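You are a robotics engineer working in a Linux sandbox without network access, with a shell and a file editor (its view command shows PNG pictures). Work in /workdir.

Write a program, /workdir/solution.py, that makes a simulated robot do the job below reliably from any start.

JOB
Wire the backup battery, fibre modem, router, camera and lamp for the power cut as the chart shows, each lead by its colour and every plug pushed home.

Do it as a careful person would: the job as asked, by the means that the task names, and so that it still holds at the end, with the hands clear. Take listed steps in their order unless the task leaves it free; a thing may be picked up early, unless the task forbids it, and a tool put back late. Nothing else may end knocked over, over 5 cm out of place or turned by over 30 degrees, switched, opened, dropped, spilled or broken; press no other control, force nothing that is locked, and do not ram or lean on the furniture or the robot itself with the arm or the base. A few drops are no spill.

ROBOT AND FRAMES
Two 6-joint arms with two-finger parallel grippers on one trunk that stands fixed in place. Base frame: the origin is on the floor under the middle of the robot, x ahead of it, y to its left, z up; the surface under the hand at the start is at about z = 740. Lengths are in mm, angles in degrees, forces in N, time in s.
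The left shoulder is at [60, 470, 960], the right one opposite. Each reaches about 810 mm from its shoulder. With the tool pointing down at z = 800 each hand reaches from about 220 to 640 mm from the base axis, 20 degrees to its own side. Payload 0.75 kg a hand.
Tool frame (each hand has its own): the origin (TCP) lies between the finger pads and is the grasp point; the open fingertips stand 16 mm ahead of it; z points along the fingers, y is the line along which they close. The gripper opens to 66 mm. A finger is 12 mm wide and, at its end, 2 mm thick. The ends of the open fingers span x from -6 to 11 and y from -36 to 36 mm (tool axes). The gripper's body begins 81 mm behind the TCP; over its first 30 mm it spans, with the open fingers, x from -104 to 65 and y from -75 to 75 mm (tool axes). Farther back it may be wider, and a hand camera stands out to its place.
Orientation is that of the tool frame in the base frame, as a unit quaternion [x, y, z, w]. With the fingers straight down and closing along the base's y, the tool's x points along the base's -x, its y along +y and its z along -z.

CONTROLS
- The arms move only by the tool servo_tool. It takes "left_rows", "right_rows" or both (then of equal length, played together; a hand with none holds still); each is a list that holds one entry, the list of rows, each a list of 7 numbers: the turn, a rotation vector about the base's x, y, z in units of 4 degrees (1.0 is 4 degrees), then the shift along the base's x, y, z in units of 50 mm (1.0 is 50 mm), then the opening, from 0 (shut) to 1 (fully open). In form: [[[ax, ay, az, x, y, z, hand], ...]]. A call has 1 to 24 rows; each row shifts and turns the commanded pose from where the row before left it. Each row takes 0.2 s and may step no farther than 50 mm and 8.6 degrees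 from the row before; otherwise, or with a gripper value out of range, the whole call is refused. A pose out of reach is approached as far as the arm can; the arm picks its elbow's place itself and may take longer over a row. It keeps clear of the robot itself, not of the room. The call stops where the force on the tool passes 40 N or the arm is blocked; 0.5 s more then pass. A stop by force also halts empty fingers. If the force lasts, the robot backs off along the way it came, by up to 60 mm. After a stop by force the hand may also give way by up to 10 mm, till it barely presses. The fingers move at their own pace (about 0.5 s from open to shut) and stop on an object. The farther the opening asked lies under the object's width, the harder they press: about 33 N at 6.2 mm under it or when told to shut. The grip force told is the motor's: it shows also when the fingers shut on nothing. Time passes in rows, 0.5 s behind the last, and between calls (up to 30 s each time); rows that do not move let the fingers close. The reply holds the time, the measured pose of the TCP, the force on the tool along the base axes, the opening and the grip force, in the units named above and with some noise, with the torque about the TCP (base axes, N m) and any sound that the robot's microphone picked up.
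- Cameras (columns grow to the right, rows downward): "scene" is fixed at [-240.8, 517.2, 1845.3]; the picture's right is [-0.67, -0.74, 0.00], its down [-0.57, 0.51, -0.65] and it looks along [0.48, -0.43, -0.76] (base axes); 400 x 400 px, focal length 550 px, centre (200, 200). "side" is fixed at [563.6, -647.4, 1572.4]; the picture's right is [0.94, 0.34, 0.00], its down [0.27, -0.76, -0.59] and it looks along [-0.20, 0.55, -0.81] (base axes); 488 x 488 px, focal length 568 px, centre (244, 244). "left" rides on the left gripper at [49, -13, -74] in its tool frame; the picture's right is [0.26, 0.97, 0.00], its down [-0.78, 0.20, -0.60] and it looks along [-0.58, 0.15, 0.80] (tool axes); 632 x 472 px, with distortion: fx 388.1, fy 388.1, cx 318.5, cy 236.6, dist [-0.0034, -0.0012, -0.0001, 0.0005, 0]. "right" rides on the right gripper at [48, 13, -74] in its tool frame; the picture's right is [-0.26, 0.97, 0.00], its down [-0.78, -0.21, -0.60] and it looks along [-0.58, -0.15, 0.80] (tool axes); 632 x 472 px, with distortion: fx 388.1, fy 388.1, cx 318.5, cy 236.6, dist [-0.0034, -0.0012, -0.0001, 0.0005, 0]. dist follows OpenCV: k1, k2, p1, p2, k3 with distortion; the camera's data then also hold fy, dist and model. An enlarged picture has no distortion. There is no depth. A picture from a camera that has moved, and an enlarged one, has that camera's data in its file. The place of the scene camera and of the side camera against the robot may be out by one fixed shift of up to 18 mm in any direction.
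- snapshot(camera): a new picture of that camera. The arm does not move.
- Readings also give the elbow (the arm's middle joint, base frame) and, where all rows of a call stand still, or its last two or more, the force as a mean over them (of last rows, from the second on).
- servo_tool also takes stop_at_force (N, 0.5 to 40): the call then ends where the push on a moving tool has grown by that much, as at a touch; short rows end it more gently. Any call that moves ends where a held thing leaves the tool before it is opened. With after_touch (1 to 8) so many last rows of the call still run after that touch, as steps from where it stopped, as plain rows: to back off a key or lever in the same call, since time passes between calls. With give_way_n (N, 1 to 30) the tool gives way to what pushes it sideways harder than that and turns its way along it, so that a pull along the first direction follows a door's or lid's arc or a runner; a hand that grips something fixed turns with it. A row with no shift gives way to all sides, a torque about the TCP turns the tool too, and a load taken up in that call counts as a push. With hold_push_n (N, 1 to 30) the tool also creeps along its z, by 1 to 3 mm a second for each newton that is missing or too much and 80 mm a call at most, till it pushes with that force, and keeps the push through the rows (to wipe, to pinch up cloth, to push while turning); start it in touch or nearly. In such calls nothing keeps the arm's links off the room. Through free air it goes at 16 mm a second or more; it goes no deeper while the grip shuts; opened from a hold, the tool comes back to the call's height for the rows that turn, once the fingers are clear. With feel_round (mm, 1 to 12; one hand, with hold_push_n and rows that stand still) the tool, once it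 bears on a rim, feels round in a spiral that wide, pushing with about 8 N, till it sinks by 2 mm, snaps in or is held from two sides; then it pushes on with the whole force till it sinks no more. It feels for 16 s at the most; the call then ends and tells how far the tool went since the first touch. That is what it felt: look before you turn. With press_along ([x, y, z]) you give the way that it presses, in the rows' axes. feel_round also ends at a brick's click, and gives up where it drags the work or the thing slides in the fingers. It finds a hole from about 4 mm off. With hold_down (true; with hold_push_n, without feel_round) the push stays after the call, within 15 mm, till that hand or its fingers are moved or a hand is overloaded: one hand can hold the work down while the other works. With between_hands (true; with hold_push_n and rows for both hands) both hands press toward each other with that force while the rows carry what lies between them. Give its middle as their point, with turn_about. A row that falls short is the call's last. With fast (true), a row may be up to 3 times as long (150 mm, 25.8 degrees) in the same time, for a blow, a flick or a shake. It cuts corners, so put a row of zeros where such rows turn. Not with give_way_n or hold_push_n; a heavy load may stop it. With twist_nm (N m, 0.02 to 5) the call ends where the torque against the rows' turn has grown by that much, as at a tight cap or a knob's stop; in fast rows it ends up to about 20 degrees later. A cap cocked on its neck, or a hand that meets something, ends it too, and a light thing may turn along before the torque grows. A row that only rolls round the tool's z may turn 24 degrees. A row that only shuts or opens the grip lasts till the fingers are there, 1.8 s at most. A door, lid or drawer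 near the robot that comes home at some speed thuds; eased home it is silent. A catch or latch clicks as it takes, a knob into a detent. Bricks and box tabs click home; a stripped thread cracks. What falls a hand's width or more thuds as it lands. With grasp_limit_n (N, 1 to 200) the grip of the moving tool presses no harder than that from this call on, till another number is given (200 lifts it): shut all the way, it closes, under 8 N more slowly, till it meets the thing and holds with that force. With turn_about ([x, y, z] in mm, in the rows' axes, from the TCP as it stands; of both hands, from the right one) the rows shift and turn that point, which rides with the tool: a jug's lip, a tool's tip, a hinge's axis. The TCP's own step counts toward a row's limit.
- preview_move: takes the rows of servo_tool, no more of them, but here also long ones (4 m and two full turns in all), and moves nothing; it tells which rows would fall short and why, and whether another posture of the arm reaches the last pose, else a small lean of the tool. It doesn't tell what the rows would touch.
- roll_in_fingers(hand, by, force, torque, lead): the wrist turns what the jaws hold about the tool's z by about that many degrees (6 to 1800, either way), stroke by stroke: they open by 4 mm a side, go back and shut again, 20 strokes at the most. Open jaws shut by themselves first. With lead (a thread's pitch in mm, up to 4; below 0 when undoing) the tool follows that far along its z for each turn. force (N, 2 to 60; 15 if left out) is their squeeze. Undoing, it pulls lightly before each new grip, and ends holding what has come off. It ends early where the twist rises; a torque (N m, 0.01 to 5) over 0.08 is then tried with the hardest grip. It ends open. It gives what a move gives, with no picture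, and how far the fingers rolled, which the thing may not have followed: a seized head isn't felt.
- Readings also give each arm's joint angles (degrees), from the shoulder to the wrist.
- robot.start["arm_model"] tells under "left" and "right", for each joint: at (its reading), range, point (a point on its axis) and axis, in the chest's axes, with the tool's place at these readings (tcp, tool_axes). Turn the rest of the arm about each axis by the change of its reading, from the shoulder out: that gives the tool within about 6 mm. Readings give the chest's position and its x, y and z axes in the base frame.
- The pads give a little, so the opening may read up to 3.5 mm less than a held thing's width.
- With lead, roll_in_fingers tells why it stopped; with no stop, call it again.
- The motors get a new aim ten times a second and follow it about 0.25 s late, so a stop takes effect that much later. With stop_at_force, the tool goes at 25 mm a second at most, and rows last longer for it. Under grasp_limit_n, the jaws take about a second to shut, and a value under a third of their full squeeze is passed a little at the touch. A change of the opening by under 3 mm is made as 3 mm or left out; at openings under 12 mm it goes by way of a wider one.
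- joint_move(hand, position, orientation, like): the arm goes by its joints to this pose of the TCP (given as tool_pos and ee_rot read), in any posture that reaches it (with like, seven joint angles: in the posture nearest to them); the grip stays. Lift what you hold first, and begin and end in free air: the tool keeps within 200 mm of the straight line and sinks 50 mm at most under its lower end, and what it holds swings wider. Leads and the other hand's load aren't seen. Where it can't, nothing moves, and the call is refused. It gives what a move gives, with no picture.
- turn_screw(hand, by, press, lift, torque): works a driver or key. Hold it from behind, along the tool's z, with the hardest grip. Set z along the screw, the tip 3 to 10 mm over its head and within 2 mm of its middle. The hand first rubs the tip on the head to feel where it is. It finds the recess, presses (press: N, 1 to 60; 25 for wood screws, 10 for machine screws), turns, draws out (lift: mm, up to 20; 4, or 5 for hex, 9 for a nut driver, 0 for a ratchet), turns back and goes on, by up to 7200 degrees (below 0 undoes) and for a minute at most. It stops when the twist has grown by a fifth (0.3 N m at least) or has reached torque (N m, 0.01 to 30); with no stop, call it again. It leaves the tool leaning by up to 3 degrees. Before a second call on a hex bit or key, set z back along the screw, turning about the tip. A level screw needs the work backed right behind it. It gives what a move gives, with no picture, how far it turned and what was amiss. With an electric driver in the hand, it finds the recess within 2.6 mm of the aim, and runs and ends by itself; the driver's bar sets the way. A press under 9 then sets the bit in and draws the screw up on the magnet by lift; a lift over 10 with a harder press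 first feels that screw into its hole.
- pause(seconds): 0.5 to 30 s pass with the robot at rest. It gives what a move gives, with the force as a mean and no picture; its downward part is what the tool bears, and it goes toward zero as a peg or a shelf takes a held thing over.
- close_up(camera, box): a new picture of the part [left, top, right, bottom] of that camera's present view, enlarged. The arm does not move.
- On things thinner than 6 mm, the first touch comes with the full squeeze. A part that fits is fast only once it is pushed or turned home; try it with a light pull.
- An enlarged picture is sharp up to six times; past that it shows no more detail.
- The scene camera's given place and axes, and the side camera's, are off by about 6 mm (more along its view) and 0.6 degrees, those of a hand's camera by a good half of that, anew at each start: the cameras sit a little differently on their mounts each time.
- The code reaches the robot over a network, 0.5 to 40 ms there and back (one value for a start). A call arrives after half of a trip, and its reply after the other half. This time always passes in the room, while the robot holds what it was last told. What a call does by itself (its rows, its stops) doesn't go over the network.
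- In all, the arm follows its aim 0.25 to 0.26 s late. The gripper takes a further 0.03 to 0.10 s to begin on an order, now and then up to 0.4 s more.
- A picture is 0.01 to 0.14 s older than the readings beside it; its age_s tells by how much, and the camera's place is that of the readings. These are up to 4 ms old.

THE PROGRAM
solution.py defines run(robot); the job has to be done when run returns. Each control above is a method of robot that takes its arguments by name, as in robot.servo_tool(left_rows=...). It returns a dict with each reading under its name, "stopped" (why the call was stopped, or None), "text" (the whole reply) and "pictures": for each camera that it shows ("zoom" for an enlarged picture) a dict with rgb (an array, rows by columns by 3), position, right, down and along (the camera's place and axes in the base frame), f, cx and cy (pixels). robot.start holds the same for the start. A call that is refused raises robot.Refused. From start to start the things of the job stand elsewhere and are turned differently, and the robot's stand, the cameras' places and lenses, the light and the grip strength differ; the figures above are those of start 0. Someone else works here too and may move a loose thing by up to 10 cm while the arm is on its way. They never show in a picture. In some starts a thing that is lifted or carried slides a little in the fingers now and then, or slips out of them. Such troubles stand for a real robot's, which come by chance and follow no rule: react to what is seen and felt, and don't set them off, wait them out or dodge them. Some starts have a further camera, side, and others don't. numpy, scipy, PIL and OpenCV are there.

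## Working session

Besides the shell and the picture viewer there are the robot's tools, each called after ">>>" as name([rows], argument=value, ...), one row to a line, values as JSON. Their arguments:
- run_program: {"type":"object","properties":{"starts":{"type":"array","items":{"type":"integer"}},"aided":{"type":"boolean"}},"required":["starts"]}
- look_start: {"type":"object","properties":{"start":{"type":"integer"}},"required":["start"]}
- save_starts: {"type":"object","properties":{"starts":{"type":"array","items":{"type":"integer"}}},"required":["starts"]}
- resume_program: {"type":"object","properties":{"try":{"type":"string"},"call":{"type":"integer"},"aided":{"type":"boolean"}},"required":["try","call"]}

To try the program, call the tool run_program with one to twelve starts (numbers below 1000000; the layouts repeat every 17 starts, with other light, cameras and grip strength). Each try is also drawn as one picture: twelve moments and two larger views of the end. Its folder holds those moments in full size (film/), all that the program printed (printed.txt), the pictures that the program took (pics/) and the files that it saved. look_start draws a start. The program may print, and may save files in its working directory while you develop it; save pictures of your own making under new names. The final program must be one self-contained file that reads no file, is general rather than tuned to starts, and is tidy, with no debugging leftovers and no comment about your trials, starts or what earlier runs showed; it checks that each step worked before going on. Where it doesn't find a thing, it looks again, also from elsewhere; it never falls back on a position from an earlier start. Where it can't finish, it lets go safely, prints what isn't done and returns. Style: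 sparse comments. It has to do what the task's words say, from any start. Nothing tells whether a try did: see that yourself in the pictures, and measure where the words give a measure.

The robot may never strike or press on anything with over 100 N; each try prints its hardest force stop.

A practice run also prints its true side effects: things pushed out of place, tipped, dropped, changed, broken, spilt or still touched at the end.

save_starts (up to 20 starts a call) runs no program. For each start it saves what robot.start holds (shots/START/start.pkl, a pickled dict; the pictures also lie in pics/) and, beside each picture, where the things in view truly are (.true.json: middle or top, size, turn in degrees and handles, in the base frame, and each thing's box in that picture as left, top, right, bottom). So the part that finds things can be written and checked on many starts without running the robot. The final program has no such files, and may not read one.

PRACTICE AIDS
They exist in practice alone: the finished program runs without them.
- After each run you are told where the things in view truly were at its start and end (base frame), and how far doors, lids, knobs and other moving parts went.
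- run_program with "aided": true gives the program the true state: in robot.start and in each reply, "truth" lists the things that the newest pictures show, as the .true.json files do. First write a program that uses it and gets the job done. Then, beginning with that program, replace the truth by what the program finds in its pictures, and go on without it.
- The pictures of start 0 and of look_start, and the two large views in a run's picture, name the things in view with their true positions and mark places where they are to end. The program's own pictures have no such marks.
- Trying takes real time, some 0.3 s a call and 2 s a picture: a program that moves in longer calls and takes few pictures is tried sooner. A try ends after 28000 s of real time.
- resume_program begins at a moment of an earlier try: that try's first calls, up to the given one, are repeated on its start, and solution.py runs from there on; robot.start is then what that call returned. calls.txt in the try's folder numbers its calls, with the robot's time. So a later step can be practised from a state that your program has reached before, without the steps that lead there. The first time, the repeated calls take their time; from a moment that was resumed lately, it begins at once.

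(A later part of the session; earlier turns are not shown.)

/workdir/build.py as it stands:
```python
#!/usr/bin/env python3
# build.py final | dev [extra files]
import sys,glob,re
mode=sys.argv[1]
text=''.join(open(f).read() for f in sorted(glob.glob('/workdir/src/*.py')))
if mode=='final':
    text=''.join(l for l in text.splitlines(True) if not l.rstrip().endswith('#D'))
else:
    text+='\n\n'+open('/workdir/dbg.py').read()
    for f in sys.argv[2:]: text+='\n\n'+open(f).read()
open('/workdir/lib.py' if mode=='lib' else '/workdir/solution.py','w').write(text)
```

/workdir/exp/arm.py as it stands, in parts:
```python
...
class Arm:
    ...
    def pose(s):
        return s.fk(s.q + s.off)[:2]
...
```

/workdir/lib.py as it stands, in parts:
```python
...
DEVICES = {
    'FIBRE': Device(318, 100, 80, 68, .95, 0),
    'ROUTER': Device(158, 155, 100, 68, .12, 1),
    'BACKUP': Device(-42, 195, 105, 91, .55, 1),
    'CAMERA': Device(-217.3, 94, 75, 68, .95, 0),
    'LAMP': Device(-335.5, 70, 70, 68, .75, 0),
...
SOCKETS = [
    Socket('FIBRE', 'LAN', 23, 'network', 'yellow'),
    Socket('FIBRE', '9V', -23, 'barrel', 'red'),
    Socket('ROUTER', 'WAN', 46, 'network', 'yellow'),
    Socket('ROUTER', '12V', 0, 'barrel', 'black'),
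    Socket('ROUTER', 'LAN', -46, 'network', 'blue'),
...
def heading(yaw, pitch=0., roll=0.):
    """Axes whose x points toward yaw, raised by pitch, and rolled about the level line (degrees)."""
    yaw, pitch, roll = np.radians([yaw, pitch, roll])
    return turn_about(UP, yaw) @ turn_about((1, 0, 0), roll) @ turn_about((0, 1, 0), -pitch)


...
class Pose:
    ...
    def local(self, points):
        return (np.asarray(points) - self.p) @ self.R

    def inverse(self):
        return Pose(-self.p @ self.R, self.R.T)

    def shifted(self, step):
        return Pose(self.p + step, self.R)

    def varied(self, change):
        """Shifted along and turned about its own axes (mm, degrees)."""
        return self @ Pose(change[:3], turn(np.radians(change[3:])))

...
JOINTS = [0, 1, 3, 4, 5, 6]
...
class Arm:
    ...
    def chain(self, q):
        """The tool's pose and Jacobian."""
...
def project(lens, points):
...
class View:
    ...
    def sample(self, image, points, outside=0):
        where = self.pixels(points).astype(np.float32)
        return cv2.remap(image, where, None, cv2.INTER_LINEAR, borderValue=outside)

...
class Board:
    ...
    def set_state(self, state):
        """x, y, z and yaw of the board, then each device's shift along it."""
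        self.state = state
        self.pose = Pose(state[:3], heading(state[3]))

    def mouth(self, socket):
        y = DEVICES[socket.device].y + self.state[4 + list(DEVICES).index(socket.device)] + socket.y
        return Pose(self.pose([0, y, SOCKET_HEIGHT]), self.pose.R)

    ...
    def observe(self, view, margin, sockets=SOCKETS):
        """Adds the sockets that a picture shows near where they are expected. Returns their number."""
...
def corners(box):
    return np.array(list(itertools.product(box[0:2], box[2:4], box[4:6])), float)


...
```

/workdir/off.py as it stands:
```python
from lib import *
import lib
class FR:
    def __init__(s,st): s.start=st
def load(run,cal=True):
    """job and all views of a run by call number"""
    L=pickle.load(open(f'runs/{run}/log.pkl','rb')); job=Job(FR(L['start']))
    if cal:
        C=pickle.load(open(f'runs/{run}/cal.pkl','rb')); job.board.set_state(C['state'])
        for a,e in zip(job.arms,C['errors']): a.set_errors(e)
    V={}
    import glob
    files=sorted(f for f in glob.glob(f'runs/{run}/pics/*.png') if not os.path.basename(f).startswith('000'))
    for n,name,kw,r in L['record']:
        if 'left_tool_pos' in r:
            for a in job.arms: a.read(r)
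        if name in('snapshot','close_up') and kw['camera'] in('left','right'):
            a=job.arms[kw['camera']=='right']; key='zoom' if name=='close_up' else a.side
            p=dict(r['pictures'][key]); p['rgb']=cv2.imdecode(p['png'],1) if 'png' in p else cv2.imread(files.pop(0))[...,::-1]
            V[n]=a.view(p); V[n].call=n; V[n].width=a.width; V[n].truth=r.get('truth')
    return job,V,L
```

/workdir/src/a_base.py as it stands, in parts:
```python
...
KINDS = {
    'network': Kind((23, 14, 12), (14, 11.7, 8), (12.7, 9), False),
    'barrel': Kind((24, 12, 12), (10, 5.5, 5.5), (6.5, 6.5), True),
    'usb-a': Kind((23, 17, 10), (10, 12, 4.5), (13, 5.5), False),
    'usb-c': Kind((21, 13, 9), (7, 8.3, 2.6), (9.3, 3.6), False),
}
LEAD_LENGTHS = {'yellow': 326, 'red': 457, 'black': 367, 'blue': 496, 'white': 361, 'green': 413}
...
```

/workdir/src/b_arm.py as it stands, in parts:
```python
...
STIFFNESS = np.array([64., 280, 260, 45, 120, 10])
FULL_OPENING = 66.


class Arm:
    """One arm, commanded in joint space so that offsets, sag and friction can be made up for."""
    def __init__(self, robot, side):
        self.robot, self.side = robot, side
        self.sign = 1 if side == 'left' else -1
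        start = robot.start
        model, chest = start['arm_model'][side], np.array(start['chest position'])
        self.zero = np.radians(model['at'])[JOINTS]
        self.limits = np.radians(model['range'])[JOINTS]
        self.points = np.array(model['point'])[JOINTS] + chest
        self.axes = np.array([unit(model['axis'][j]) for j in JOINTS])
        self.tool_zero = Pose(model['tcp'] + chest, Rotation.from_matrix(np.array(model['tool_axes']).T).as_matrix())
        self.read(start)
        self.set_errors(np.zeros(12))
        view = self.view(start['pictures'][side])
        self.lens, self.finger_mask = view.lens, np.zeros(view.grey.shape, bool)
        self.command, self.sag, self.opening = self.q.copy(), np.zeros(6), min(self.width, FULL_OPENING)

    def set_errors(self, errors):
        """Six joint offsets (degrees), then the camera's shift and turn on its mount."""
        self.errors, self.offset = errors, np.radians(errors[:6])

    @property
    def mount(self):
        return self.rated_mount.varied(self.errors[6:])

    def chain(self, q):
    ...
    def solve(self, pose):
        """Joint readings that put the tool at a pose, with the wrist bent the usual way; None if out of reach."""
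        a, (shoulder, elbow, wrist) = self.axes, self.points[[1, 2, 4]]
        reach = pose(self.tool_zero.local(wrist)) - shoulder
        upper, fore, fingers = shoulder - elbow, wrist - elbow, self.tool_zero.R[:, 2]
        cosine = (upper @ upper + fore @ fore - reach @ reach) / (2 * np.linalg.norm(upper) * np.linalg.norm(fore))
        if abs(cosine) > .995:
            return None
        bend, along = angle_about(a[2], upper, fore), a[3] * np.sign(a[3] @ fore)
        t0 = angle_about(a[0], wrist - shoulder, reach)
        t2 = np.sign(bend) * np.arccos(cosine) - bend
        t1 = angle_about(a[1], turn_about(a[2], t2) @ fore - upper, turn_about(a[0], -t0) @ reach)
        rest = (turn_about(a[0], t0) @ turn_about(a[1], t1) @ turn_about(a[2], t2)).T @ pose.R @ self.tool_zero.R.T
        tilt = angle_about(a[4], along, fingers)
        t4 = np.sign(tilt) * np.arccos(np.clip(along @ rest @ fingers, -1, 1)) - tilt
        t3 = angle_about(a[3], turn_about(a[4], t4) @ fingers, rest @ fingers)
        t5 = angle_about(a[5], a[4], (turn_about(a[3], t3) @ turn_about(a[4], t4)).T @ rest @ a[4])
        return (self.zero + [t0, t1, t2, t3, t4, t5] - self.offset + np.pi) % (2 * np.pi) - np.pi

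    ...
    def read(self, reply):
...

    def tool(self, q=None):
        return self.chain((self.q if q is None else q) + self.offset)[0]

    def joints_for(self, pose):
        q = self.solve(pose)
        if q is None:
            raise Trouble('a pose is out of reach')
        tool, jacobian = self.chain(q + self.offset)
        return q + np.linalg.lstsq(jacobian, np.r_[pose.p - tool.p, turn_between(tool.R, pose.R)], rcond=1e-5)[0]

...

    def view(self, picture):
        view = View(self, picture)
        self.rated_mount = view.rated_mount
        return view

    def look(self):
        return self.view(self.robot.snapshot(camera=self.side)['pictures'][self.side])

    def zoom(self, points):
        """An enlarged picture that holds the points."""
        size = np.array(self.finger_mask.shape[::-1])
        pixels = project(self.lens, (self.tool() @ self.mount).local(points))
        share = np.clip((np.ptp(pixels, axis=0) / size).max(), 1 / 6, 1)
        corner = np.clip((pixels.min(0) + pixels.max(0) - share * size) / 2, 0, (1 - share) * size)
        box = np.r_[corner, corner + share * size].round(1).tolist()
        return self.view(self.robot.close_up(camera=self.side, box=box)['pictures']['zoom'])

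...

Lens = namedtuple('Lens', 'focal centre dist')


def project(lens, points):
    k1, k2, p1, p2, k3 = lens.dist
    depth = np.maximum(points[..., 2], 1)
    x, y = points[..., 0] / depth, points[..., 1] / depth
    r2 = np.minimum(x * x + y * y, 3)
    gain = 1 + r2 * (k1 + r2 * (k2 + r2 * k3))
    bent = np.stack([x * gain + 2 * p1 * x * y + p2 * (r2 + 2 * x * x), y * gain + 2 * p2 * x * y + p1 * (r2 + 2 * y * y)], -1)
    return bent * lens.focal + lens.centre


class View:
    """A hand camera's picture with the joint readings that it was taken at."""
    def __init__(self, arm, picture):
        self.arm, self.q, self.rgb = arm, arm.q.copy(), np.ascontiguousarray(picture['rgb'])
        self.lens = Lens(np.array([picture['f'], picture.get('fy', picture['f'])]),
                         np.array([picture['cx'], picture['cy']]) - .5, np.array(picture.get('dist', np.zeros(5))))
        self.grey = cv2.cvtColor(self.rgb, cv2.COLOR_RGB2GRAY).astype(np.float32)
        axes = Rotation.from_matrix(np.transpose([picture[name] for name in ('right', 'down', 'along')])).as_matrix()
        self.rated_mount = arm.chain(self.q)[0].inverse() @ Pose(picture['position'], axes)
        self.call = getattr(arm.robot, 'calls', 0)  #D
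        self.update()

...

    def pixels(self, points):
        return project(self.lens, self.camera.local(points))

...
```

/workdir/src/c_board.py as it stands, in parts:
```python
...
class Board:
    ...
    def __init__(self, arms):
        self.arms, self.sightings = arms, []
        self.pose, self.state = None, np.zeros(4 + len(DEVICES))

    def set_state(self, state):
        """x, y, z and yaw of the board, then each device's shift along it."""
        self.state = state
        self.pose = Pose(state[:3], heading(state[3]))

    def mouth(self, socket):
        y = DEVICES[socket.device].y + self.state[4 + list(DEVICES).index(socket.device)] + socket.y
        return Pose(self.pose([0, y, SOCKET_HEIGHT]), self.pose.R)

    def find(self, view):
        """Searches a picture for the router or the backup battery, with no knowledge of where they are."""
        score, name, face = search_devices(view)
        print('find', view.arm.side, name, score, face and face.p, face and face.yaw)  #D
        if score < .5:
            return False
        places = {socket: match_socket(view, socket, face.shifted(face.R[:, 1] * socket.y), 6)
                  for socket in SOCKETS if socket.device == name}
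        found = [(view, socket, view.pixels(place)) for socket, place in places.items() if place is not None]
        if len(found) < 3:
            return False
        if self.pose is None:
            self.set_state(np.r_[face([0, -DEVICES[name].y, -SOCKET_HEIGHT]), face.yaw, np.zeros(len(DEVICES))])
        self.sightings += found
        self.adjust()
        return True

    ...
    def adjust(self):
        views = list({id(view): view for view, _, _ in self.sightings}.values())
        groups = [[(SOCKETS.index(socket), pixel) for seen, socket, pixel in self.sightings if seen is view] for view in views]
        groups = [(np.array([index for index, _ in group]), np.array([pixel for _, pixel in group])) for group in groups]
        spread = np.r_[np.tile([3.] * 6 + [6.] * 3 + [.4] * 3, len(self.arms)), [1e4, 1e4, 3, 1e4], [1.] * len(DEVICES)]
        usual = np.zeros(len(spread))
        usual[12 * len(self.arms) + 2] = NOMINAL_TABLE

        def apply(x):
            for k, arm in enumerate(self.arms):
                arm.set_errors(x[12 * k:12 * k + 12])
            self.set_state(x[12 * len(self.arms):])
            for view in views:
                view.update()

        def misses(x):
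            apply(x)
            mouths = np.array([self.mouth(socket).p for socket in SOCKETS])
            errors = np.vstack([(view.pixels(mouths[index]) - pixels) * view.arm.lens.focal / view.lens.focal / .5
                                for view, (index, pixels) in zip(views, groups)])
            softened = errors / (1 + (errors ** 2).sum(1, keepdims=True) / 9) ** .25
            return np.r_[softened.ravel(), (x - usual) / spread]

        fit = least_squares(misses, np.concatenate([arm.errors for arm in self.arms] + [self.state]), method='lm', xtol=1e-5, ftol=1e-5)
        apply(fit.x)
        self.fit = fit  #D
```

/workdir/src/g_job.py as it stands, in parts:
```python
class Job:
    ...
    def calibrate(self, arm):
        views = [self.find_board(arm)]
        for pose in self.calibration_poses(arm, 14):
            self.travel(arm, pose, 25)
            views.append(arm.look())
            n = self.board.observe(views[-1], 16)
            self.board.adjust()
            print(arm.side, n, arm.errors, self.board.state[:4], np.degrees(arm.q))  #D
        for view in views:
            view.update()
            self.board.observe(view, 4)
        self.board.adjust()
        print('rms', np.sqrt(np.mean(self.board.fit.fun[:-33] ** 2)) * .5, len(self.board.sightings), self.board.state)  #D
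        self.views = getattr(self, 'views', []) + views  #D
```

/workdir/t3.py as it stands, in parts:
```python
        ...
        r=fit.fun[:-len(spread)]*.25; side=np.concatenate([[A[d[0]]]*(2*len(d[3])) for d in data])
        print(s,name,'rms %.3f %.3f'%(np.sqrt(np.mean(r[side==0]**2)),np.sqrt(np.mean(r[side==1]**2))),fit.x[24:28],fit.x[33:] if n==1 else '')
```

```bash
cd /workdir && cat > t9.py <<'E'
from off import *
for s in (0,2,5,6):
    job,V,L=load(f'011_start{s}')
    for a in job.arms:
        rows=[];last=None
        for n,name,kw,r in L['record']:
            if name=='snapshot' and kw['camera']==a.side:
                p=r['pictures'][a.side]; rr=r if a.side+'_tool_pos' in r else last
                T=Pose(rr[a.side+'_tool_pos'],Rotation.from_quat(rr[a.side+'_ee_rot']).as_matrix())
                C=Pose(p['position'],Rotation.from_matrix(np.transpose([p[k] for k in('right','down','along')])).as_matrix())
                m=T.inverse()@C; v=V[n]; ch=a.chain(v.q)[0]; q0=a.chain(np.radians(rr[a.side+'_joint angles'])[JOINTS])[0]
                rows.append(np.r_[m.p,np.degrees(Rotation.from_matrix(m.R).as_rotvec()),v.rated_mount.p,T.local(ch.p),T.local(q0.p)])
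            if 'left_tool_pos' in r: last=r
        rows=np.array(rows); print(s,a.side,rows.mean(0),'\n    sd',rows.std(0))
print(L['start']['arm_model']['left']); print([k for k in r], p.keys())
E
python3 t9.py
```

```text
0 left [ 47.66 -13.7  -74.27 -31.18 -24.03  72.39  47.68 -13.67 -74.28  -0.01  -0.01   0.01  -0.08  -0.14  -0.02] 
    sd [0.46 0.56 0.46 0.08 0.05 0.05 0.46 0.58 0.45 0.02 0.02 0.02 0.25 0.21 0.29]
0 right [ 48.64  12.58 -73.87 -25.72 -33.42 100.75  48.64  12.6  -73.87   0.    -0.01   0.     0.02  -0.02   0.04] 
    sd [0.25 0.14 0.17 0.06 0.05 0.04 0.22 0.14 0.15 0.02 0.02 0.01 0.3  0.25 0.18]
2 left [ 47.44 -13.33 -74.32 -31.17 -24.01  72.38  47.45 -13.34 -74.31  -0.     0.    -0.    -0.12  -0.05  -0.06] 
    sd [0.43 0.8  0.37 0.04 0.07 0.06 0.43 0.78 0.36 0.02 0.02 0.02 0.24 0.3  0.26]
2 right [ 48.55  12.55 -73.94 -25.73 -33.37 100.72  48.54  12.58 -73.94   0.    -0.01  -0.    -0.04  -0.02  -0.07] 
    sd [0.17 0.2  0.18 0.06 0.07 0.04 0.17 0.17 0.17 0.02 0.02 0.02 0.29 0.27 0.24]
5 left [ 49.74 -13.09 -74.72 -31.08 -24.02  72.45  49.78 -13.13 -74.69  -0.02   0.01  -0.    -0.19   0.15  -0.02] 
    sd [0.34 0.54 0.43 0.04 0.05 0.05 0.32 0.54 0.43 0.02 0.02 0.02 0.24 0.24 0.26]
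5 right [ 48.77  13.07 -73.98 -25.64 -33.43 100.78  48.8   13.03 -73.98  -0.02   0.02   0.    -0.25   0.02  -0.01] 
    sd [0.19 0.22 0.17 0.05 0.07 0.04 0.16 0.21 0.17 0.03 0.03 0.02 0.29 0.21 0.29]
6 left [ 49.38 -12.71 -74.81 -31.19 -23.93  72.41  49.38 -12.71 -74.83  -0.     0.     0.01  -0.04   0.02   0.15] 
    sd [0.34 0.47 0.35 0.06 0.05 0.04 0.34 0.45 0.35 0.02 0.02 0.02 0.28 0.23 0.25]
6 right [ 48.59  13.08 -73.93 -25.71 -33.33 100.79  48.59  13.09 -73.96  -0.01   0.     0.02  -0.13   0.05   0.26] 
    sd [0.23 0.16 0.15 0.06 0.05 0.05 0.18 0.13 0.15 0.03 0.02 0.02 0.26 0.2  0.18]
{'at': [61.3, 22.35, 0.0, 61.36, 0.04, 97.62, 61.08], 'range': [[-175.0, 175.0], [-104.0, 70.0], [0.0, 0.0], [2.0, 178.0], [-175.0, 175.0], [-105.0, 126.0], [-175.0, 175.0]], 'point': [[60.0, 470.0, -48.0], [60.0, 470.0, 0.0], [60.0, 470.0, 0.0], [141.2, 321.6, 254.8], [236.7, 147.3, 276.7], [284.5, 60.1, 287.7], [283.2, 62.2, 183.0]], 'axis': [[0.0, 0.0, -1.0], [0.8771, 0.4803, 0.0], [0.0, 0.0, 0.0], [0.8771, 0.4803, 0.0], [-0.4774, 0.8718, -0.1096], [0.8771, 0.4802, -0.0006], [0.0117, -0.02, 0.9997]], 'slides': [False, False, False, False, False, False, False], 'tcp': [282.2, 64.1, 88.0], 'tool_axes': [[-0.9999, 0.003, 0.0109], [0.0032, 0.9998, 0.02], [-0.0109, 0.02, -0.9997]]}
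['stopped', 'text', 'clock', 'left_tool_pos', 'left_ee_rot', 'left_wrist_force', 'left_moment', 'left_gripper_width', 'left_grasp_force', 'left_joint angles', 'left_elbow', 'right_tool_pos', 'right_ee_rot', 'right_wrist_force', 'right_moment', 'right_gripper_width', 'right_grasp_force', 'right_joint angles', 'right_elbow', "right joints allow a turn about the tool's z of", 'chest position', 'chest axes', 'truth', 'pictures'] dict_keys(['position', 'right', 'down', 'along', 'f', 'cx', 'cy', 'fy', 'dist', 'model', 'age_s', 'png'])
```

```bash
cd /workdir && cat > t10.py <<'E'
from off import *
for s in (0,2,3,5,7,8):
    job,V,L=load(f'011_start{s}'); b=job.board
    for v in V.values():
        if v.lens.dist.any(): b.observe(v,4)
    views=list({id(v):v for v,_,_ in b.sightings}.values())
    G=[[(SOCKETS.index(k),p) for w,k,p in b.sightings if w is v] for v in views]; G=[(np.array([i for i,_ in g]),np.array([p for _,p in g])) for g in G]
    B={}
    for a in job.arms:
        vs=[v for v in views if v.arm is a]; A=np.vstack([np.c_[np.eye(3),a.chain(v.q)[0].R.T] for v in vs]); y=np.concatenate([v.rated_mount.p for v in vs])
        x=np.linalg.lstsq(A,y)[0]; print(s,a.side,'mount,b',x,np.std(A@x-y).round(3)); a.M=Pose(x[:3],Rotation.from_matrix([v.rated_mount.R for v in vs]).mean().as_matrix()); B[a.side]=x[3:]
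    for v in views:
        T,J=v.arm.chain(v.q); v.J=J
        v.tau=J[2]/300
        v.tau[3:]=np.cross(np.array(J[3:].T),-T.R[:,2]*.4)[3:,2]+J[2,3:]/300
    def fit(mode):
        n=12+3+6
        sp=np.r_[np.tile([3.]*6+[6.]*3+[.4]*3+[2. if 's' in mode else 1e-3]*3+[1. if 'g' in mode else 1e-3]*6,2),[1e4,1e4,3,1e4],[1.]*5,[1. if 't' in mode else 1e-3]*2]
        us=np.zeros(len(sp)); us[2*n+2]=740
        def res(x):
            b.set_state(x[2*n:-2]); b.pose=b.pose.varied(np.r_[0,0,0,x[-2:],0]); M=np.array([b.mouth(k).p for k in SOCKETS]); E=[]
            for v,(i,p) in zip(views,G):
                e=x[n*(v.arm.side=='right'):]; C=(v.arm.chain(v.q+np.radians(e[:6]+e[15:21]*v.tau))[0]@v.arm.M.varied(e[6:12])).shifted(e[12:15]+(B[v.arm.side] if 'b' in mode else 0))
                E.append((project(v.lens,C.local(M[i]))-p)/.5)
            E=np.vstack(E); return np.r_[(E/(1+(E**2).sum(1,keepdims=True)/9)**.25).ravel(),(x-us)/sp]
        x0=np.r_[job.arms[0].errors,np.zeros(9),job.arms[1].errors,np.zeros(9),b.state,0,0]
        f=least_squares(res,x0,method='lm',xtol=1e-4,ftol=1e-4); x=f.x
        print('   ',mode.ljust(4),'rms %.3f'%(np.sqrt(np.mean(f.fun[:-len(x)]**2))*.5),'z %.1f'%x[2*n+2],'s',x[12:15],x[n+12:n+15],'g',x[15:21],x[n+15:n+21],'t',x[-2:])
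    for m in ('','b','s','sg','sgt'): fit(m)
E
time python3 t10.py
```

```text
0 left mount,b [ 48.57 -12.91 -74.05   0.93  -0.97   0.56] 0.149
0 right mount,b [ 48.54  12.85 -73.8   -0.12  -0.3    0.03] 0.146
         rms 0.344 z 740.9 s [ 0. -0.  0.] [-0.  0. -0.] g [ 0. -0. -0.  0.  0. -0.] [ 0.  0.  0. -0.  0. -0.] t [-0. -0.]
    b    rms 0.319 z 740.9 s [ 0. -0.  0.] [-0.  0. -0.] g [ 0. -0. -0.  0.  0. -0.] [ 0.  0.  0. -0.  0. -0.] t [-0. -0.]
    s    rms 0.242 z 739.5 s [ 0.06 -2.17  1.2 ] [-0.06  2.17 -0.99] g [ 0. -0. -0.  0.  0. -0.] [ 0.  0.  0. -0.  0.  0.] t [ 0. -0.]
    sg   rms 0.230 z 739.5 s [ 0.06 -2.03  0.75] [-0.06  2.03 -0.55] g [ 0.    0.02 -0.14  0.05  0.39 -0.  ] [ 0.    0.02  0.03 -0.25 -0.03  0.  ] t [ 0. -0.]
    sgt  rms 0.210 z 739.3 s [ 0.06 -2.04  2.72] [-0.06  2.04 -2.43] g [ 0.    0.04 -0.19 -0.08  0.39 -0.  ] [ 0.    0.03  0.05 -0.22 -0.05 -0.  ] t [ 0.16 -0.  ]
2 left mount,b [ 48.65 -12.79 -73.84   1.33  -0.63   0.79] 0.169
2 right mount,b [ 48.51  12.86 -74.13   0.01  -0.28  -0.24] 0.151
         rms 0.301 z 738.4 s [-0.  0. -0.] [ 0. -0.  0.] g [ 0.  0.  0. -0. -0.  0.] [ 0. -0. -0.  0.  0. -0.] t [ 0. -0.]
    b    rms 0.325 z 738.5 s [-0.  0. -0.] [ 0. -0.  0.] g [ 0.  0.  0. -0. -0. -0.] [ 0. -0. -0.  0.  0. -0.] t [ 0. -0.]
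    s    rms 0.264 z 738.9 s [-0.06  0.23 -1.3 ] [ 0.06 -0.23  1.78] g [ 0.  0.  0.  0. -0.  0.] [ 0.  0. -0.  0.  0.  0.] t [-0. -0.]
    sg   rms 0.235 z 739.1 s [-0.06  0.31 -0.22] [ 0.06 -0.31  0.6 ] g [ 0.    0.01  0.08 -0.13 -0.46  0.  ] [ 0.   -0.05  0.19  0.83  0.1  -0.  ] t [-0. -0.]
    sgt  rms 0.226 z 739.3 s [-0.06  0.31 -1.61] [ 0.06 -0.31  1.92] g [ 0.   -0.    0.11 -0.03 -0.43  0.  ] [ 0.   -0.05  0.16  0.74  0.1  -0.  ] t [-0.1 -0. ]
3 left mount,b [ 48.47 -12.87 -73.98   1.02   0.12   0.42] 0.129
3 right mount,b [ 48.53  12.84 -73.85   0.2   -0.11   0.02] 0.151
         rms 0.290 z 741.7 s [-0. -0. -0.] [0. 0. 0.] g [ 0.  0.  0. -0.  0. -0.] [ 0. -0.  0. -0.  0. -0.] t [ 0. -0.]
    b    rms 0.298 z 741.9 s [-0. -0. -0.] [0. 0. 0.] g [ 0.  0.  0. -0.  0. -0.] [ 0. -0.  0. -0.  0. -0.] t [ 0. -0.]
    s    rms 0.253 z 740.7 s [-0.01 -1.48 -0.76] [0.01 1.48 0.45] g [ 0.  0.  0. -0.  0.  0.] [ 0. -0.  0. -0.  0.  0.] t [-0. -0.]
    sg   rms 0.232 z 740.1 s [-0.01 -1.53 -0.19] [0.01 1.53 0.16] g [ 0.    0.09 -0.18 -0.45  0.29 -0.  ] [ 0.    0.03 -0.08 -0.22  0.23  0.  ] t [-0. -0.]
    sgt  rms 0.230 z 740.1 s [-0.01 -1.53 -0.89] [0.01 1.53 0.85] g [ 0.    0.09 -0.16 -0.42  0.27 -0.  ] [ 0.    0.03 -0.09 -0.25  0.21  0.  ] t [-0.05 -0.  ]
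5 left mount,b [ 48.56 -12.89 -73.88  -1.48  -0.24   0.69] 0.157
5 right mount,b [ 48.51  12.75 -73.99  -0.36   0.26  -0.05] 0.133
         rms 0.513 z 739.8 s [-0. -0.  0.] [ 0.  0. -0.] g [ 0. -0.  0. -0.  0.  0.] [ 0.  0.  0. -0. -0.  0.] t [-0. -0.]
    b    rms 0.490 z 739.9 s [-0. -0.  0.] [ 0.  0. -0.] g [ 0. -0.  0. -0.  0.  0.] [ 0.  0.  0. -0. -0.  0.] t [-0. -0.]
    s    rms 0.277 z 739.0 s [-0.06 -1.82  5.63] [ 0.06  1.82 -5.19] g [ 0. -0.  0. -0.  0.  0.] [ 0.  0.  0. -0.  0. -0.] t [-0. -0.]
    sg   rms 0.241 z 739.4 s [-0.06 -1.8   3.56] [ 0.06  1.8  -3.29] g [ 0.   -0.17  0.11 -0.3   0.22  0.  ] [ 0.    0.1  -0.09 -0.42 -0.02  0.  ] t [-0. -0.]
    sgt  rms 0.234 z 739.5 s [-0.06 -1.84  1.12] [ 0.06  1.84 -0.88] g [ 0.   -0.16  0.15 -0.14  0.3   0.  ] [ 0.    0.11 -0.16 -0.58  0.03  0.  ] t [-0.18 -0.  ]
7 left mount,b [ 48.51 -12.85 -73.87  -0.56  -0.92   0.52] 0.173
7 right mount,b [ 48.62  12.9  -74.06  -0.1   -0.06  -0.07] 0.169
         rms 0.332 z 739.6 s [ 0.  0. -0.] [-0. -0.  0.] g [ 0.  0.  0. -0. -0.  0.] [ 0. -0. -0.  0.  0.  0.] t [ 0. -0.]
    b    rms 0.363 z 739.5 s [-0.  0. -0.] [ 0. -0.  0.] g [ 0.  0.  0. -0. -0.  0.] [ 0. -0. -0.  0.  0.  0.] t [ 0. -0.]
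    s    rms 0.214 z 739.9 s [ 0.    0.38 -2.26] [-0.   -0.38  2.31] g [ 0.  0.  0.  0. -0.  0.] [ 0.  0.  0. -0. -0.  0.] t [ 0. -0.]
    sg   rms 0.204 z 739.1 s [ 0.    0.38 -2.1 ] [-0.   -0.38  2.52] g [ 0.    0.07 -0.   -0.04 -0.2   0.  ] [ 0.    0.06 -0.04 -0.38 -0.19  0.  ] t [ 0. -0.]
    sgt  rms 0.201 z 739.0 s [ 0.    0.38 -0.55] [-0.   -0.38  0.99] g [ 0.    0.08 -0.04 -0.15 -0.19  0.  ] [ 0.    0.04 -0.   -0.27 -0.2   0.  ] t [ 0.12 -0.  ]
8 left mount,b [ 48.38 -12.85 -73.87  -1.24  -0.8    0.69] 0.115
8 right mount,b [ 48.7   12.71 -73.84  -0.25   0.19   0.14] 0.109
         rms 0.308 z 738.1 s [ 0. -0. -0.] [-0.  0.  0.] g [ 0.  0. -0.  0. -0. -0.] [ 0. -0.  0.  0.  0. -0.] t [ 0. -0.]
    b    rms 0.289 z 738.2 s [ 0. -0. -0.] [-0.  0.  0.] g [ 0.  0. -0. -0. -0. -0.] [ 0. -0.  0.  0.  0. -0.] t [ 0. -0.]
    s    rms 0.211 z 737.7 s [ 0.03 -1.85 -0.57] [-0.03  1.85  1.59] g [ 0. -0. -0.  0. -0. -0.] [ 0. -0. -0. -0.  0. -0.] t [0. 0.]
    sg   rms 0.198 z 737.8 s [ 0.03 -2.07 -0.43] [-0.03  2.07  1.4 ] g [ 0.   -0.02  0.02  0.02 -0.14 -0.  ] [ 0.   -0.05 -0.11 -0.21  0.14 -0.  ] t [ 0. -0.]
    sgt  rms 0.193 z 737.8 s [ 0.03 -2.07  0.74] [-0.03  2.07  0.25] g [ 0.   -0.02 -0.01 -0.05 -0.11 -0.  ] [ 0.   -0.06 -0.09 -0.16  0.14  0.  ] t [ 0.1 -0. ]
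real	1m34.902s
user	1m31.229s
sys	0m4.819s
```

```bash
cd /workdir && python3 - <<'E'
s=open('src/b_arm.py').read()
s=s.replace("""        self.set_errors(np.zeros(12))
        view = self.view(start['pictures'][side])
        self.lens, self.finger_mask = view.lens, np.zeros(view.grey.shape, bool)
""","""        picture = start['pictures'][side]
        axes = Rotation.from_matrix(np.transpose([picture[name] for name in ('right', 'down', 'along')])).as_matrix()
        self.rated_mount = self.chain(self.q)[0].inverse() @ Pose(picture['position'], axes)
        self.lens, self.picture_size = lens_of(picture), np.array(picture['rgb'].shape[1::-1])
        self.set_errors(np.zeros(len(ARM_ERRORS)))
""")
s=s.replace('''        """Six joint offsets (degrees), then the camera's shift and turn on its mount."""
        self.errors, self.offset = errors, np.radians(errors[:6])

    @property
    def mount(self):
        return self.rated_mount.varied(self.errors[6:])
''','''        self.errors, self.offset, self.flex = errors, np.radians(errors[:6]), np.radians(errors[6:12]) / 300
        self.mount, self.shoulder_shift = self.rated_mount.varied(errors[12:18]), errors[18:]
''')
s=s.replace("""FULL_OPENING = 66.
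""","""FULL_OPENING = 66.
# how large the errors tend to be: joint offsets, joint flex under weight, the camera's shift and turn, the shoulder's shift
ARM_ERRORS = np.r_[[3.] * 6, [.001, .3, .3, .5, .5, .001], [6.] * 3, [.4] * 3, [1.5] * 3]
""")
s=s.replace("reach = pose(self.tool_zero.local(wrist)) - shoulder\n","reach = pose(self.tool_zero.local(wrist)) - shoulder - self.shoulder_shift\n")
s=s.replace('''    def tool(self, q=None):
        return self.chain((self.q if q is None else q) + self.offset)[0]
''','''    def tool(self, q=None, levers=None):
        """Where the tool truly is at these joint readings."""
        q = self.q if q is None else q
        levers = self.chain(q)[1][2] if levers is None else levers
        return self.chain(q + self.offset + self.flex * levers)[0].shifted(self.shoulder_shift)
''')
s=s.replace("""        tool, jacobian = self.chain(q + self.offset)
        return q + np.linalg""","""        tool, jacobian = self.tool(q), self.chain(q + self.offset)[1]
        return q + np.linalg""")
s=s.replace("""    def view(self, picture):
        view = View(self, picture)
        self.rated_mount = view.rated_mount
        return view

""","")
s=s.replace("return self.view(self.robot.snapshot","return View(self, self.robot.snapshot").replace("return self.view(self.robot.close_up","return View(self, self.robot.close_up")
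s=s.replace("size = np.array(self.finger_mask.shape[::-1])","size = self.picture_size")
s=s.replace('''def project(lens''','''def lens_of(picture):
    return Lens(np.array([picture['f'], picture.get('fy', picture['f'])]),
                np.array([picture['cx'], picture['cy']]) - .5, np.array(picture.get('dist', np.zeros(5))))


def project(lens''')
i=s.index("        self.lens = Lens(np.array([picture['f']"); j=s.index("    def pixels")
s=s[:i]+'''        self.lens, self.width, self.levers = lens_of(picture), arm.width, arm.chain(self.q)[1][2]
        self.grey = cv2.cvtColor(self.rgb, cv2.COLOR_RGB2GRAY).astype(np.float32)
        self.call = getattr(arm.robot, 'calls', 0)  #D
        self.update()

    def update(self):
        self.tool = self.arm.tool(self.q, self.levers)
        self.camera = self.tool @ self.arm.mount

'''+s[j:]
s+='''
    def finger_mask(self, margin, sides=(1, -1)):
        """The pixels that the fingers cover, with a margin in mm; side 1 is the finger next to the camera."""
        mask = np.zeros(self.grey.shape, np.uint8)
        for side in sides:
            finger = (FINGER_OUTLINE[:, None] + corners((-margin, margin) * 3) + [0, self.width / 2, 0]).reshape(-1, 3)
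            pixels = project(self.lens._replace(dist=np.zeros(5)), self.arm.mount.local(finger * [1, -side * self.arm.sign, 1]))
            cv2.fillConvexPoly(mask, cv2.convexHull(pixels.round().astype(np.int32)), 1)
        return mask
'''
s=s.replace("Lens = namedtuple","""FINGER_OUTLINE = np.array([(-1.3, 0, 15.6), (8.4, 0, 15.6), (-1.3, 1.4, 15.6), (8.4, 1.4, 15.6), (-27, 6.5, -58), (-27, 20, -58),
                           (23, 2.5, -58), (23, 34.5, -58), (0, 30, -72)])
Lens = namedtuple""")
open('src/b_arm.py','w').write(s)
s=open('src/c_board.py').read()
s=s.replace("np.zeros(4 + len(DEVICES))","np.zeros(6 + len(DEVICES))")
s=s.replace('''"""x, y, z and yaw of the board, then each device's shift along it."""''','''"""x, y, z, yaw, pitch and roll of the board, then each device's shift along it."""''')
s=s.replace("heading(state[3]))","heading(*state[3:6]))").replace("self.state[4 + list","self.state[6 + list").replace("face.yaw, np.zeros(len(DEVICES))]","face.yaw, np.zeros(2 + len(DEVICES))]")
s=s.replace("spread = np.r_[np.tile([3.] * 6 + [6.] * 3 + [.4] * 3, len(self.arms)), [1e4, 1e4, 3, 1e4], [1.] * len(DEVICES)]","count = len(ARM_ERRORS)\n        spread = np.r_[ARM_ERRORS, ARM_ERRORS, [1e4, 1e4, 3, 1e4, .15, .15], [1.] * len(DEVICES)]")
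s=s.replace("usual[12 * len(self.arms) + 2]","usual[2 * count + 2]").replace("x[12 * k:12 * k + 12]","x[count * k:count * (k + 1)]").replace("x[12 * len(self.arms):]","x[2 * count:]")
s=s.replace("xtol=1e-5, ftol=1e-5","xtol=1e-4, ftol=1e-3")
open('src/c_board.py','w').write(s)
s=open('src/g_job.py').read()
s=s.replace("fun[:-33]","fun[:-53]")
open('src/g_job.py','w').write(s)
s=open('off.py').read()
s=s.replace("V[n]=a.view(p)","V[n]=View(a,p)")
open('off.py','w').write(s)
E
./build.py lib; cat > t2.py <<'E'
from off import *
for s in range(9):
    run=f'011_start{s}'; job,V,L=load(run,False); b=job.board
    if not os.path.exists(f'runs/{run}/cal0.pkl'): os.rename(f'runs/{run}/cal.pkl',f'runs/{run}/cal0.pkl')
    C=pickle.load(open(f'runs/{run}/cal0.pkl','rb')); b.set_state(np.r_[C['state'][:4],0,0,C['state'][4:]])
    for a,e in zip(job.arms,C['errors']): a.set_errors(np.r_[e[:6],np.zeros(6),e[6:],0,0,0])
    for v in V.values():
        v.update()
        if v.lens.dist.any(): b.observe(v,5)
    t=time.time(); b.adjust(); f=b.fit
    print(s,'rms %.2f'%(np.sqrt(np.mean(f.fun[:-53]**2))*.5),len(b.sightings),b.state,'%.1fs'%(time.time()-t))
    pickle.dump(dict(state=b.state,errors=[a.errors for a in job.arms]),open(f'runs/{run}/cal.pkl','wb'))
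E
python3 t2.py
```

```text
0 rms 0.22 153 [489.12 -41.68 739.5    0.34   0.     0.12  -0.36  -0.2   -0.06   0.2    0.41] 1.4s
1 rms 0.22 156 [495.91 -43.2  741.27  -0.1    0.    -0.12  -0.03  -0.08  -0.18   0.19   0.1 ] 1.3s
2 rms 0.23 135 [490.5  -44.49 739.11  -0.34   0.    -0.07  -0.08  -0.03  -0.04   0.11   0.03] 1.5s
3 rms 0.23 153 [544.89 -88.61 740.22   0.39   0.    -0.04  -0.14  -0.03  -0.17  -0.     0.33] 1.6s
4 rms 0.24 145 [484.58 -45.72 737.53  -0.24   0.     0.08  -0.21  -0.15  -0.2    0.17   0.4 ] 1.3s
5 rms 0.23 168 [542.9   52.2  739.41  -0.61   0.    -0.17  -0.26  -0.07  -0.29   0.11   0.52] 2.0s
6 rms 0.28 149 [481.73 -92.67 738.77   0.     0.    -0.08  -0.08  -0.1   -0.19   0.08   0.28] 2.2s
7 rms 0.20 150 [488.31 -45.49 738.96  -0.28   0.     0.12   0.01   0.02  -0.17   0.03   0.12] 1.3s
8 rms 0.19 146 [488.85 -42.5  737.62   0.17   0.     0.09  -0.15  -0.18  -0.14   0.13   0.34] 1.5s
```

```bash
cd /workdir && python3 - <<'E'
s=open('src/c_board.py').read()
s=s.replace("np.zeros(6 + len(DEVICES))","np.zeros(5 + len(DEVICES))").replace("x, y, z, yaw, pitch and roll","x, y, z, yaw and roll")
s=s.replace("heading(*state[3:6]))","heading(state[3], 0, state[4]))").replace("self.state[6 + list","self.state[5 + list").replace("np.zeros(2 + len(DEVICES))","np.zeros(1 + len(DEVICES))").replace("1e4, .15, .15]","1e4, .15]")
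open('src/c_board.py','w').write(s)
s=open('src/g_job.py').read().replace("fun[:-53]","fun[:-52]"); open('src/g_job.py','w').write(s)
s=open('src/a_base.py').read().replace("-217.3","-217").replace("-335.5","-335"); open('src/a_base.py','w').write(s)
s=open('t2.py').read().replace("C['state'][:4],0,0,","C['state'][:4],0,").replace("-53","-52"); open('t2.py','w').write(s)
E
cat > src/e_table.py <<'E'


COLOURS = list(LEAD_LENGTHS)
UNSEEN, BARE = -2, -1
ZONE = (-290, -3, -500, 470)


def zone_grid(height):
    x, y = np.meshgrid(np.arange(ZONE[0], ZONE[1]), np.arange(ZONE[2], ZONE[3]), indexing='ij')
    return np.stack([x, y, np.full(x.shape, height)], -1).astype(float)


def colourfulness(rgb, colour, wood):
    """Above zero where a pixel is more like a lead of that colour than like wood of that brightness."""
    red, green, blue = np.moveaxis(np.log(rgb + 8.), -1, 0)
    light = red - np.log(wood + 8.)
    if colour == 'black':
        return np.minimum(-light - .6, np.minimum(.5 + red - green, .5 + red - blue))
    if colour == 'white':
        return np.minimum(np.minimum(blue - red + .5, light - .1), np.minimum(.2 + red - green, .25 + red - blue))
    if colour == 'yellow':
        return np.minimum(np.minimum(green - blue - .65, .29 - abs(red - green)), light + .1)
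    if colour == 'red':
        return np.minimum(red - green - 1, light + .4)
    return np.minimum(blue - red - .35, blue - green) if colour == 'blue' else np.minimum(green - red - .2, green - blue)


def label_table(view, board):
    """A picture as a map of the table at 1 mm a cell: the index of a lead's colour, BARE or UNSEEN."""
    grid = board.pose(zone_grid(5))
    rgb = view.sample(view.rgb, grid).astype(np.float32)
    free = 1 - view.finger_mask(1.5)
    free[:2] = free[-2:] = free[:, :2] = free[:, -2:] = 0
    ray = grid - view.camera.p
    seen = (view.sample(free, grid) > 0) & (np.linalg.norm(ray, axis=-1) < 1.5 * -ray[..., 2])
    red, green, blue = np.moveaxis(rgb + 8, -1, 0)
    wooden = (seen & (red > 1.3 * green) & (red < 2.3 * green) & (green > 1.25 * blue)).astype(np.float32)
    wood = np.full(red.shape, np.median(red[seen]) if seen.any() else 80, np.float32)
    for size in (30, 9):
        wooden *= red > .6 * wood
        wood = (cv2.GaussianBlur(red * wooden, (0, 0), size) + wood * .02) / (cv2.GaussianBlur(wooden, (0, 0), size) + .02)
    scores = np.array([colourfulness(rgb, colour, wood - 8) for colour in COLOURS])
    return np.where(seen, np.where(scores.max(0) > 0, scores.argmax(0), BARE), UNSEEN).astype(np.int8)


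def plug_template(kind, yaw, radius):
    """Weights for a plug seen from above, about the middle of its body: positive on it, negative around it."""
    length, width, _ = KINDS[kind].body
    x, y = np.mgrid[-radius:radius + 1, -radius:radius + 1]
    along, across = np.moveaxis(np.stack([x, y], -1) @ heading(yaw)[:2, :2], -1, 0)
    behind = -along - length / 2
    body = (abs(along) < length / 2) & (abs(across) < width / 2 + .5)
    tail = (behind >= 0) & (behind < 16) & (abs(across) < np.where(behind < 10, 3, 2))
    around = (abs(across) < width / 2 + 7) & (along < length / 2 + 14) & (behind < 12) & ~body & ~tail
    around &= (along < 0) | (abs(across) > KINDS[kind].tip[1] / 2 + 1) | (along > length / 2 + KINDS[kind].tip[0] + 1)
    ahead = (along > length / 2 + 2) & (along < length / 2 + 16) & (abs(across) < 3)
    return (.65 * body / body.sum() + .35 * tail / tail.sum() - around / around.sum() - .1 * ahead / ahead.sum()).astype(np.float32)


Sighting = namedtuple('Sighting', 'score colour kind pose')


def find_plugs(labels, colour, board, radius=30):
    """The plugs of one colour on a map, best first, as poses of their body's front face."""
    own = labels == COLOURS.index(colour)
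    evidence = np.pad(np.where(own, 1, np.where(labels == BARE, 0, .25)).astype(np.float32), radius + 8, constant_values=.25)
    thick = cv2.morphologyEx(own.astype(np.uint8), cv2.MORPH_OPEN, cv2.getStructuringElement(cv2.MORPH_ELLIPSE, (7, 7)))
    fullness = cv2.blur(thick.astype(np.float32), (13, 13))
    kinds, found = {socket.kind for socket in SOCKETS if socket.colour == colour}, []
    templates = {(kind, yaw): plug_template(kind, yaw, radius) for kind in kinds for yaw in range(-180, 180, 6)}
    for _ in range(12):
        row, column = np.unravel_index(fullness.argmax(), fullness.shape)
        if fullness[row, column] < .4:
            break
        cv2.circle(fullness, (int(column), int(row)), 14, 0, -1)
        patch = evidence[row:row + 2 * radius + 17, column:column + 2 * radius + 17]
        matches = {key: cv2.minMaxLoc(cv2.matchTemplate(patch, template, cv2.TM_CCORR)) for key, template in templates.items()}
        (kind, yaw), (_, score, _, (right, down)) = max(matches.items(), key=lambda match: match[1][1])
        length, _, height = KINDS[kind].body
        middle = Pose([row + down - 8 + ZONE[0], column + right - 8 + ZONE[2], height / 2], heading(yaw))
        found.append(Sighting(score, colour, kind, board.pose @ middle.shifted(middle.R[:, 0] * length / 2)))
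    found.sort(key=lambda sighting: -sighting.score)
    return [sighting for k, sighting in enumerate(found)
            if sighting.score > .45 and all(np.linalg.norm(sighting.pose.p - other.pose.p) > 12 for other in found[:k])]
E
./build.py lib; python3 t2.py >/dev/null; cat > t11.py <<'E'
from off import *
PAL=np.array([(0,255,255),(0,0,255),(0,0,0),(255,80,0),(255,255,255),(0,200,0),(90,90,90),(60,100,150)],'u1')
out=[]
for s in range(9):
    job,V,L=load(f'011_start{s}'); b=job.board
    sv=[l[1] for l in L['log'] if l[0]=='survey']; T=[t for t in L['start']['truth'] if 'plug' in t['name']]
    M=np.full(zone_grid(0).shape[:2],UNSEEN,np.int8); best=np.full(M.shape,1e9); t0=time.time()
    for n in sv:
        v=V[n]; lab=label_table(v,b); d=np.linalg.norm((b.pose(zone_grid(0))-v.camera.p)[...,:2],axis=-1); k=(lab!=UNSEEN)&(d<best); M[k]=lab[k]; best[k]=d[k]
    t1=time.time(); im=PAL[M]; txt=[]
    for c in COLOURS:
        for f in find_plugs(M,c,b):
            kd=KINDS[f.kind]; mid=f.pose([(kd.tip[0]-kd.body[0]-10)/2,0,0])
            e=[(np.linalg.norm(mid[:2]-t['centre'][:2]),(f.pose.yaw-t['yaw']-90+180)%360-180,t['size'][0]==kd.body[1]) for t in T if t['name'].startswith(c)]
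            txt.append(f"{c[:3]} {f.score:.2f}"+(" %.0f/%.0f%s"%(min(e)[0],min(e)[1],'' if min(e)[2] else ' KIND') if e else ''))
            p=b.pose.local(f.pose([[0,0,0],[20,0,0]]))[:,1::-1]-[ZONE[2],ZONE[0]]; cv2.line(im,tuple(p[0].astype(int)),tuple(p[1].astype(int)),(255,0,255),2)
    print(s,'%.1f %.1f'%(t1-t0,time.time()-t1),' | '.join(txt)); out.append(cv2.resize(im[::-1,::-1],None,fx=.65,fy=.65,interpolation=cv2.INTER_AREA))
cv2.imwrite('v/a.png',np.vstack([np.hstack(out[i:i+2]) for i in(0,2,4,6)]))
E
python3 t11.py
```

```text
0 1.1 1.2 yel 0.79 2/-1 | yel 0.76 2/4 | red 0.88 1/-1 | red 0.86 2/-1 | bla 0.92 3/2 | bla 0.87 1/-4 | blu 0.91 | blu 0.84 | whi 0.93 2/3 KIND | whi 0.74 3/-2 | whi 0.61 6/172 | gre 0.92 3/0 | gre 0.90 0/0
1 0.9 1.4 yel 0.77 7/3 | yel 0.74 4/-9 | yel 0.59 53/177 | yel 0.58 182/-3 | yel 0.58 126/-3 | red 0.92 8/-1 | red 0.91 6/-1 | red 0.57 243/5 | red 0.56 168/5 | bla 0.92 6/-1 | bla 0.90 7/-1 | bla 0.64 197/-1 | bla 0.47 155/-163 | blu 0.86 | blu 0.81 | whi 0.91 6/1 KIND | whi 0.79 7/-5 | gre 0.90 6/1 | gre 0.89 6/2
2 0.9 1.4 yel 0.81 2/5 | yel 0.79 4/3 | red 0.89 2/-2 | red 0.88 1/-2 | red 0.59 15/166 | red 0.55 40/-176 | bla 0.85 3/1 | bla 0.80 1/3 | bla 0.60 174/-167 | bla 0.56 158/165 | bla 0.54 144/-9 | bla 0.51 97/-173 | bla 0.47 121/-9 | blu 0.88 | blu 0.77 | whi 0.91 3/-3 KIND | whi 0.79 3/-3 | gre 0.93 3/2 KIND | gre 0.78 3/-1
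3 0.9 1.6 yel 0.68 7/-8 | yel 0.67 5/-5 | yel 0.60 134/175 | yel 0.59 102/-173 | yel 0.58 54/-179 | yel 0.58 89/1 | red 0.89 5/-3 | red 0.81 7/-3 | bla 0.88 8/0 | bla 0.79 6/5 | bla 0.64 6/-169 | blu 0.85 | blu 0.81 | whi 0.84 7/-1 KIND | whi 0.82 6/-1 | whi 0.58 46/-175 KIND | gre 0.92 9/-2 | gre 0.78 6/-1
4 0.9 1.4 yel 0.87 6/2 | yel 0.69 7/8 | yel 0.58 140/176 | yel 0.57 162/158 | yel 0.57 53/-178 | yel 0.56 84/-16 | yel 0.55 180/32 | yel 0.55 120/164 | red 0.87 6/3 | red 0.83 6/-3 | bla 0.92 6/-2 | bla 0.81 5/2 | bla 0.60 101/-4 | bla 0.59 140/170 | bla 0.56 97/-176 | blu 0.86 | blu 0.85 | whi 0.91 8/2 KIND | whi 0.71 6/6 | whi 0.50 156/158 | gre 0.89 7/-2 | gre 0.82 4/-2 | gre 0.57 15/4
5 0.9 1.6 yel 0.78 9/4 | yel 0.66 4/-9 | red 0.91 6/2 | red 0.90 3/-2 | red 0.62 14/-170 | red 0.56 194/-164 | red 0.53 58/178 | red 0.53 44/-170 | bla 0.87 4/-3 | bla 0.84 5/3 | bla 0.67 14/-177 | bla 0.65 26/177 | bla 0.60 104/-165 | bla 0.60 95/9 | bla 0.56 80/177 | bla 0.47 276/-9 | blu 0.88 | blu 0.87 | whi 0.94 6/-1 KIND | whi 0.75 6/2 | whi 0.59 75/8 KIND | whi 0.58 51/-10 KIND | whi 0.57 196/5 | whi 0.57 129/-172 KIND | whi 0.56 43/5 | gre 0.93 6/1 KIND | gre 0.91 5/-1
6 0.9 1.6 yel 0.86 9/2 | yel 0.79 9/-3 | red 0.90 7/-2 | red 0.89 9/-2 | red 0.57 76/-176 | red 0.56 57/-8 | bla 0.90 8/-3 | bla 0.87 9/2 | blu 0.87 | blu 0.81 | whi 0.92 8/0 KIND | whi 0.80 6/-6 | whi 0.57 119/-174 KIND | whi 0.55 183/-180 | whi 0.55 177/-180 KIND | whi 0.55 102/0 KIND | whi 0.55 139/-6 | gre 0.91 8/3 | gre 0.74 10/6 | gre 0.58 155/-156 KIND | gre 0.55 122/24 KIND
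7 1.1 1.4 yel 0.77 3/-1 | yel 0.76 2/-1 | red 0.87 4/-1 | red 0.85 1/4 | bla 0.88 4/2 | bla 0.88 1/2 | bla 0.70 53/8 | bla 0.69 8/176 | bla 0.65 59/176 | bla 0.58 158/-178 | bla 0.56 191/-172 | blu 0.83 | blu 0.81 | whi 0.87 3/1 | whi 0.85 2/-2 | gre 0.94 3/-0 | gre 0.90 4/3
8 0.9 1.7 yel 0.79 1/-5 | yel 0.75 2/7 | red 0.90 1/-2 | red 0.88 1/2 | red 0.63 12/-172 | red 0.60 15/172 | red 0.58 55/-178 | red 0.57 97/10 | red 0.57 116/10 | red 0.57 151/10 | red 0.57 169/-170 | bla 0.90 2/0 | bla 0.80 1/1 | bla 0.58 10/-179 | bla 0.52 60/-173 | blu 0.82 | blu 0.81 | whi 0.94 1/2 KIND | whi 0.86 1/5 | whi 0.54 165/179 KIND | whi 0.54 32/176 | whi 0.54 36/-169 KIND | gre 0.93 1/0 | gre 0.90 1/0
```

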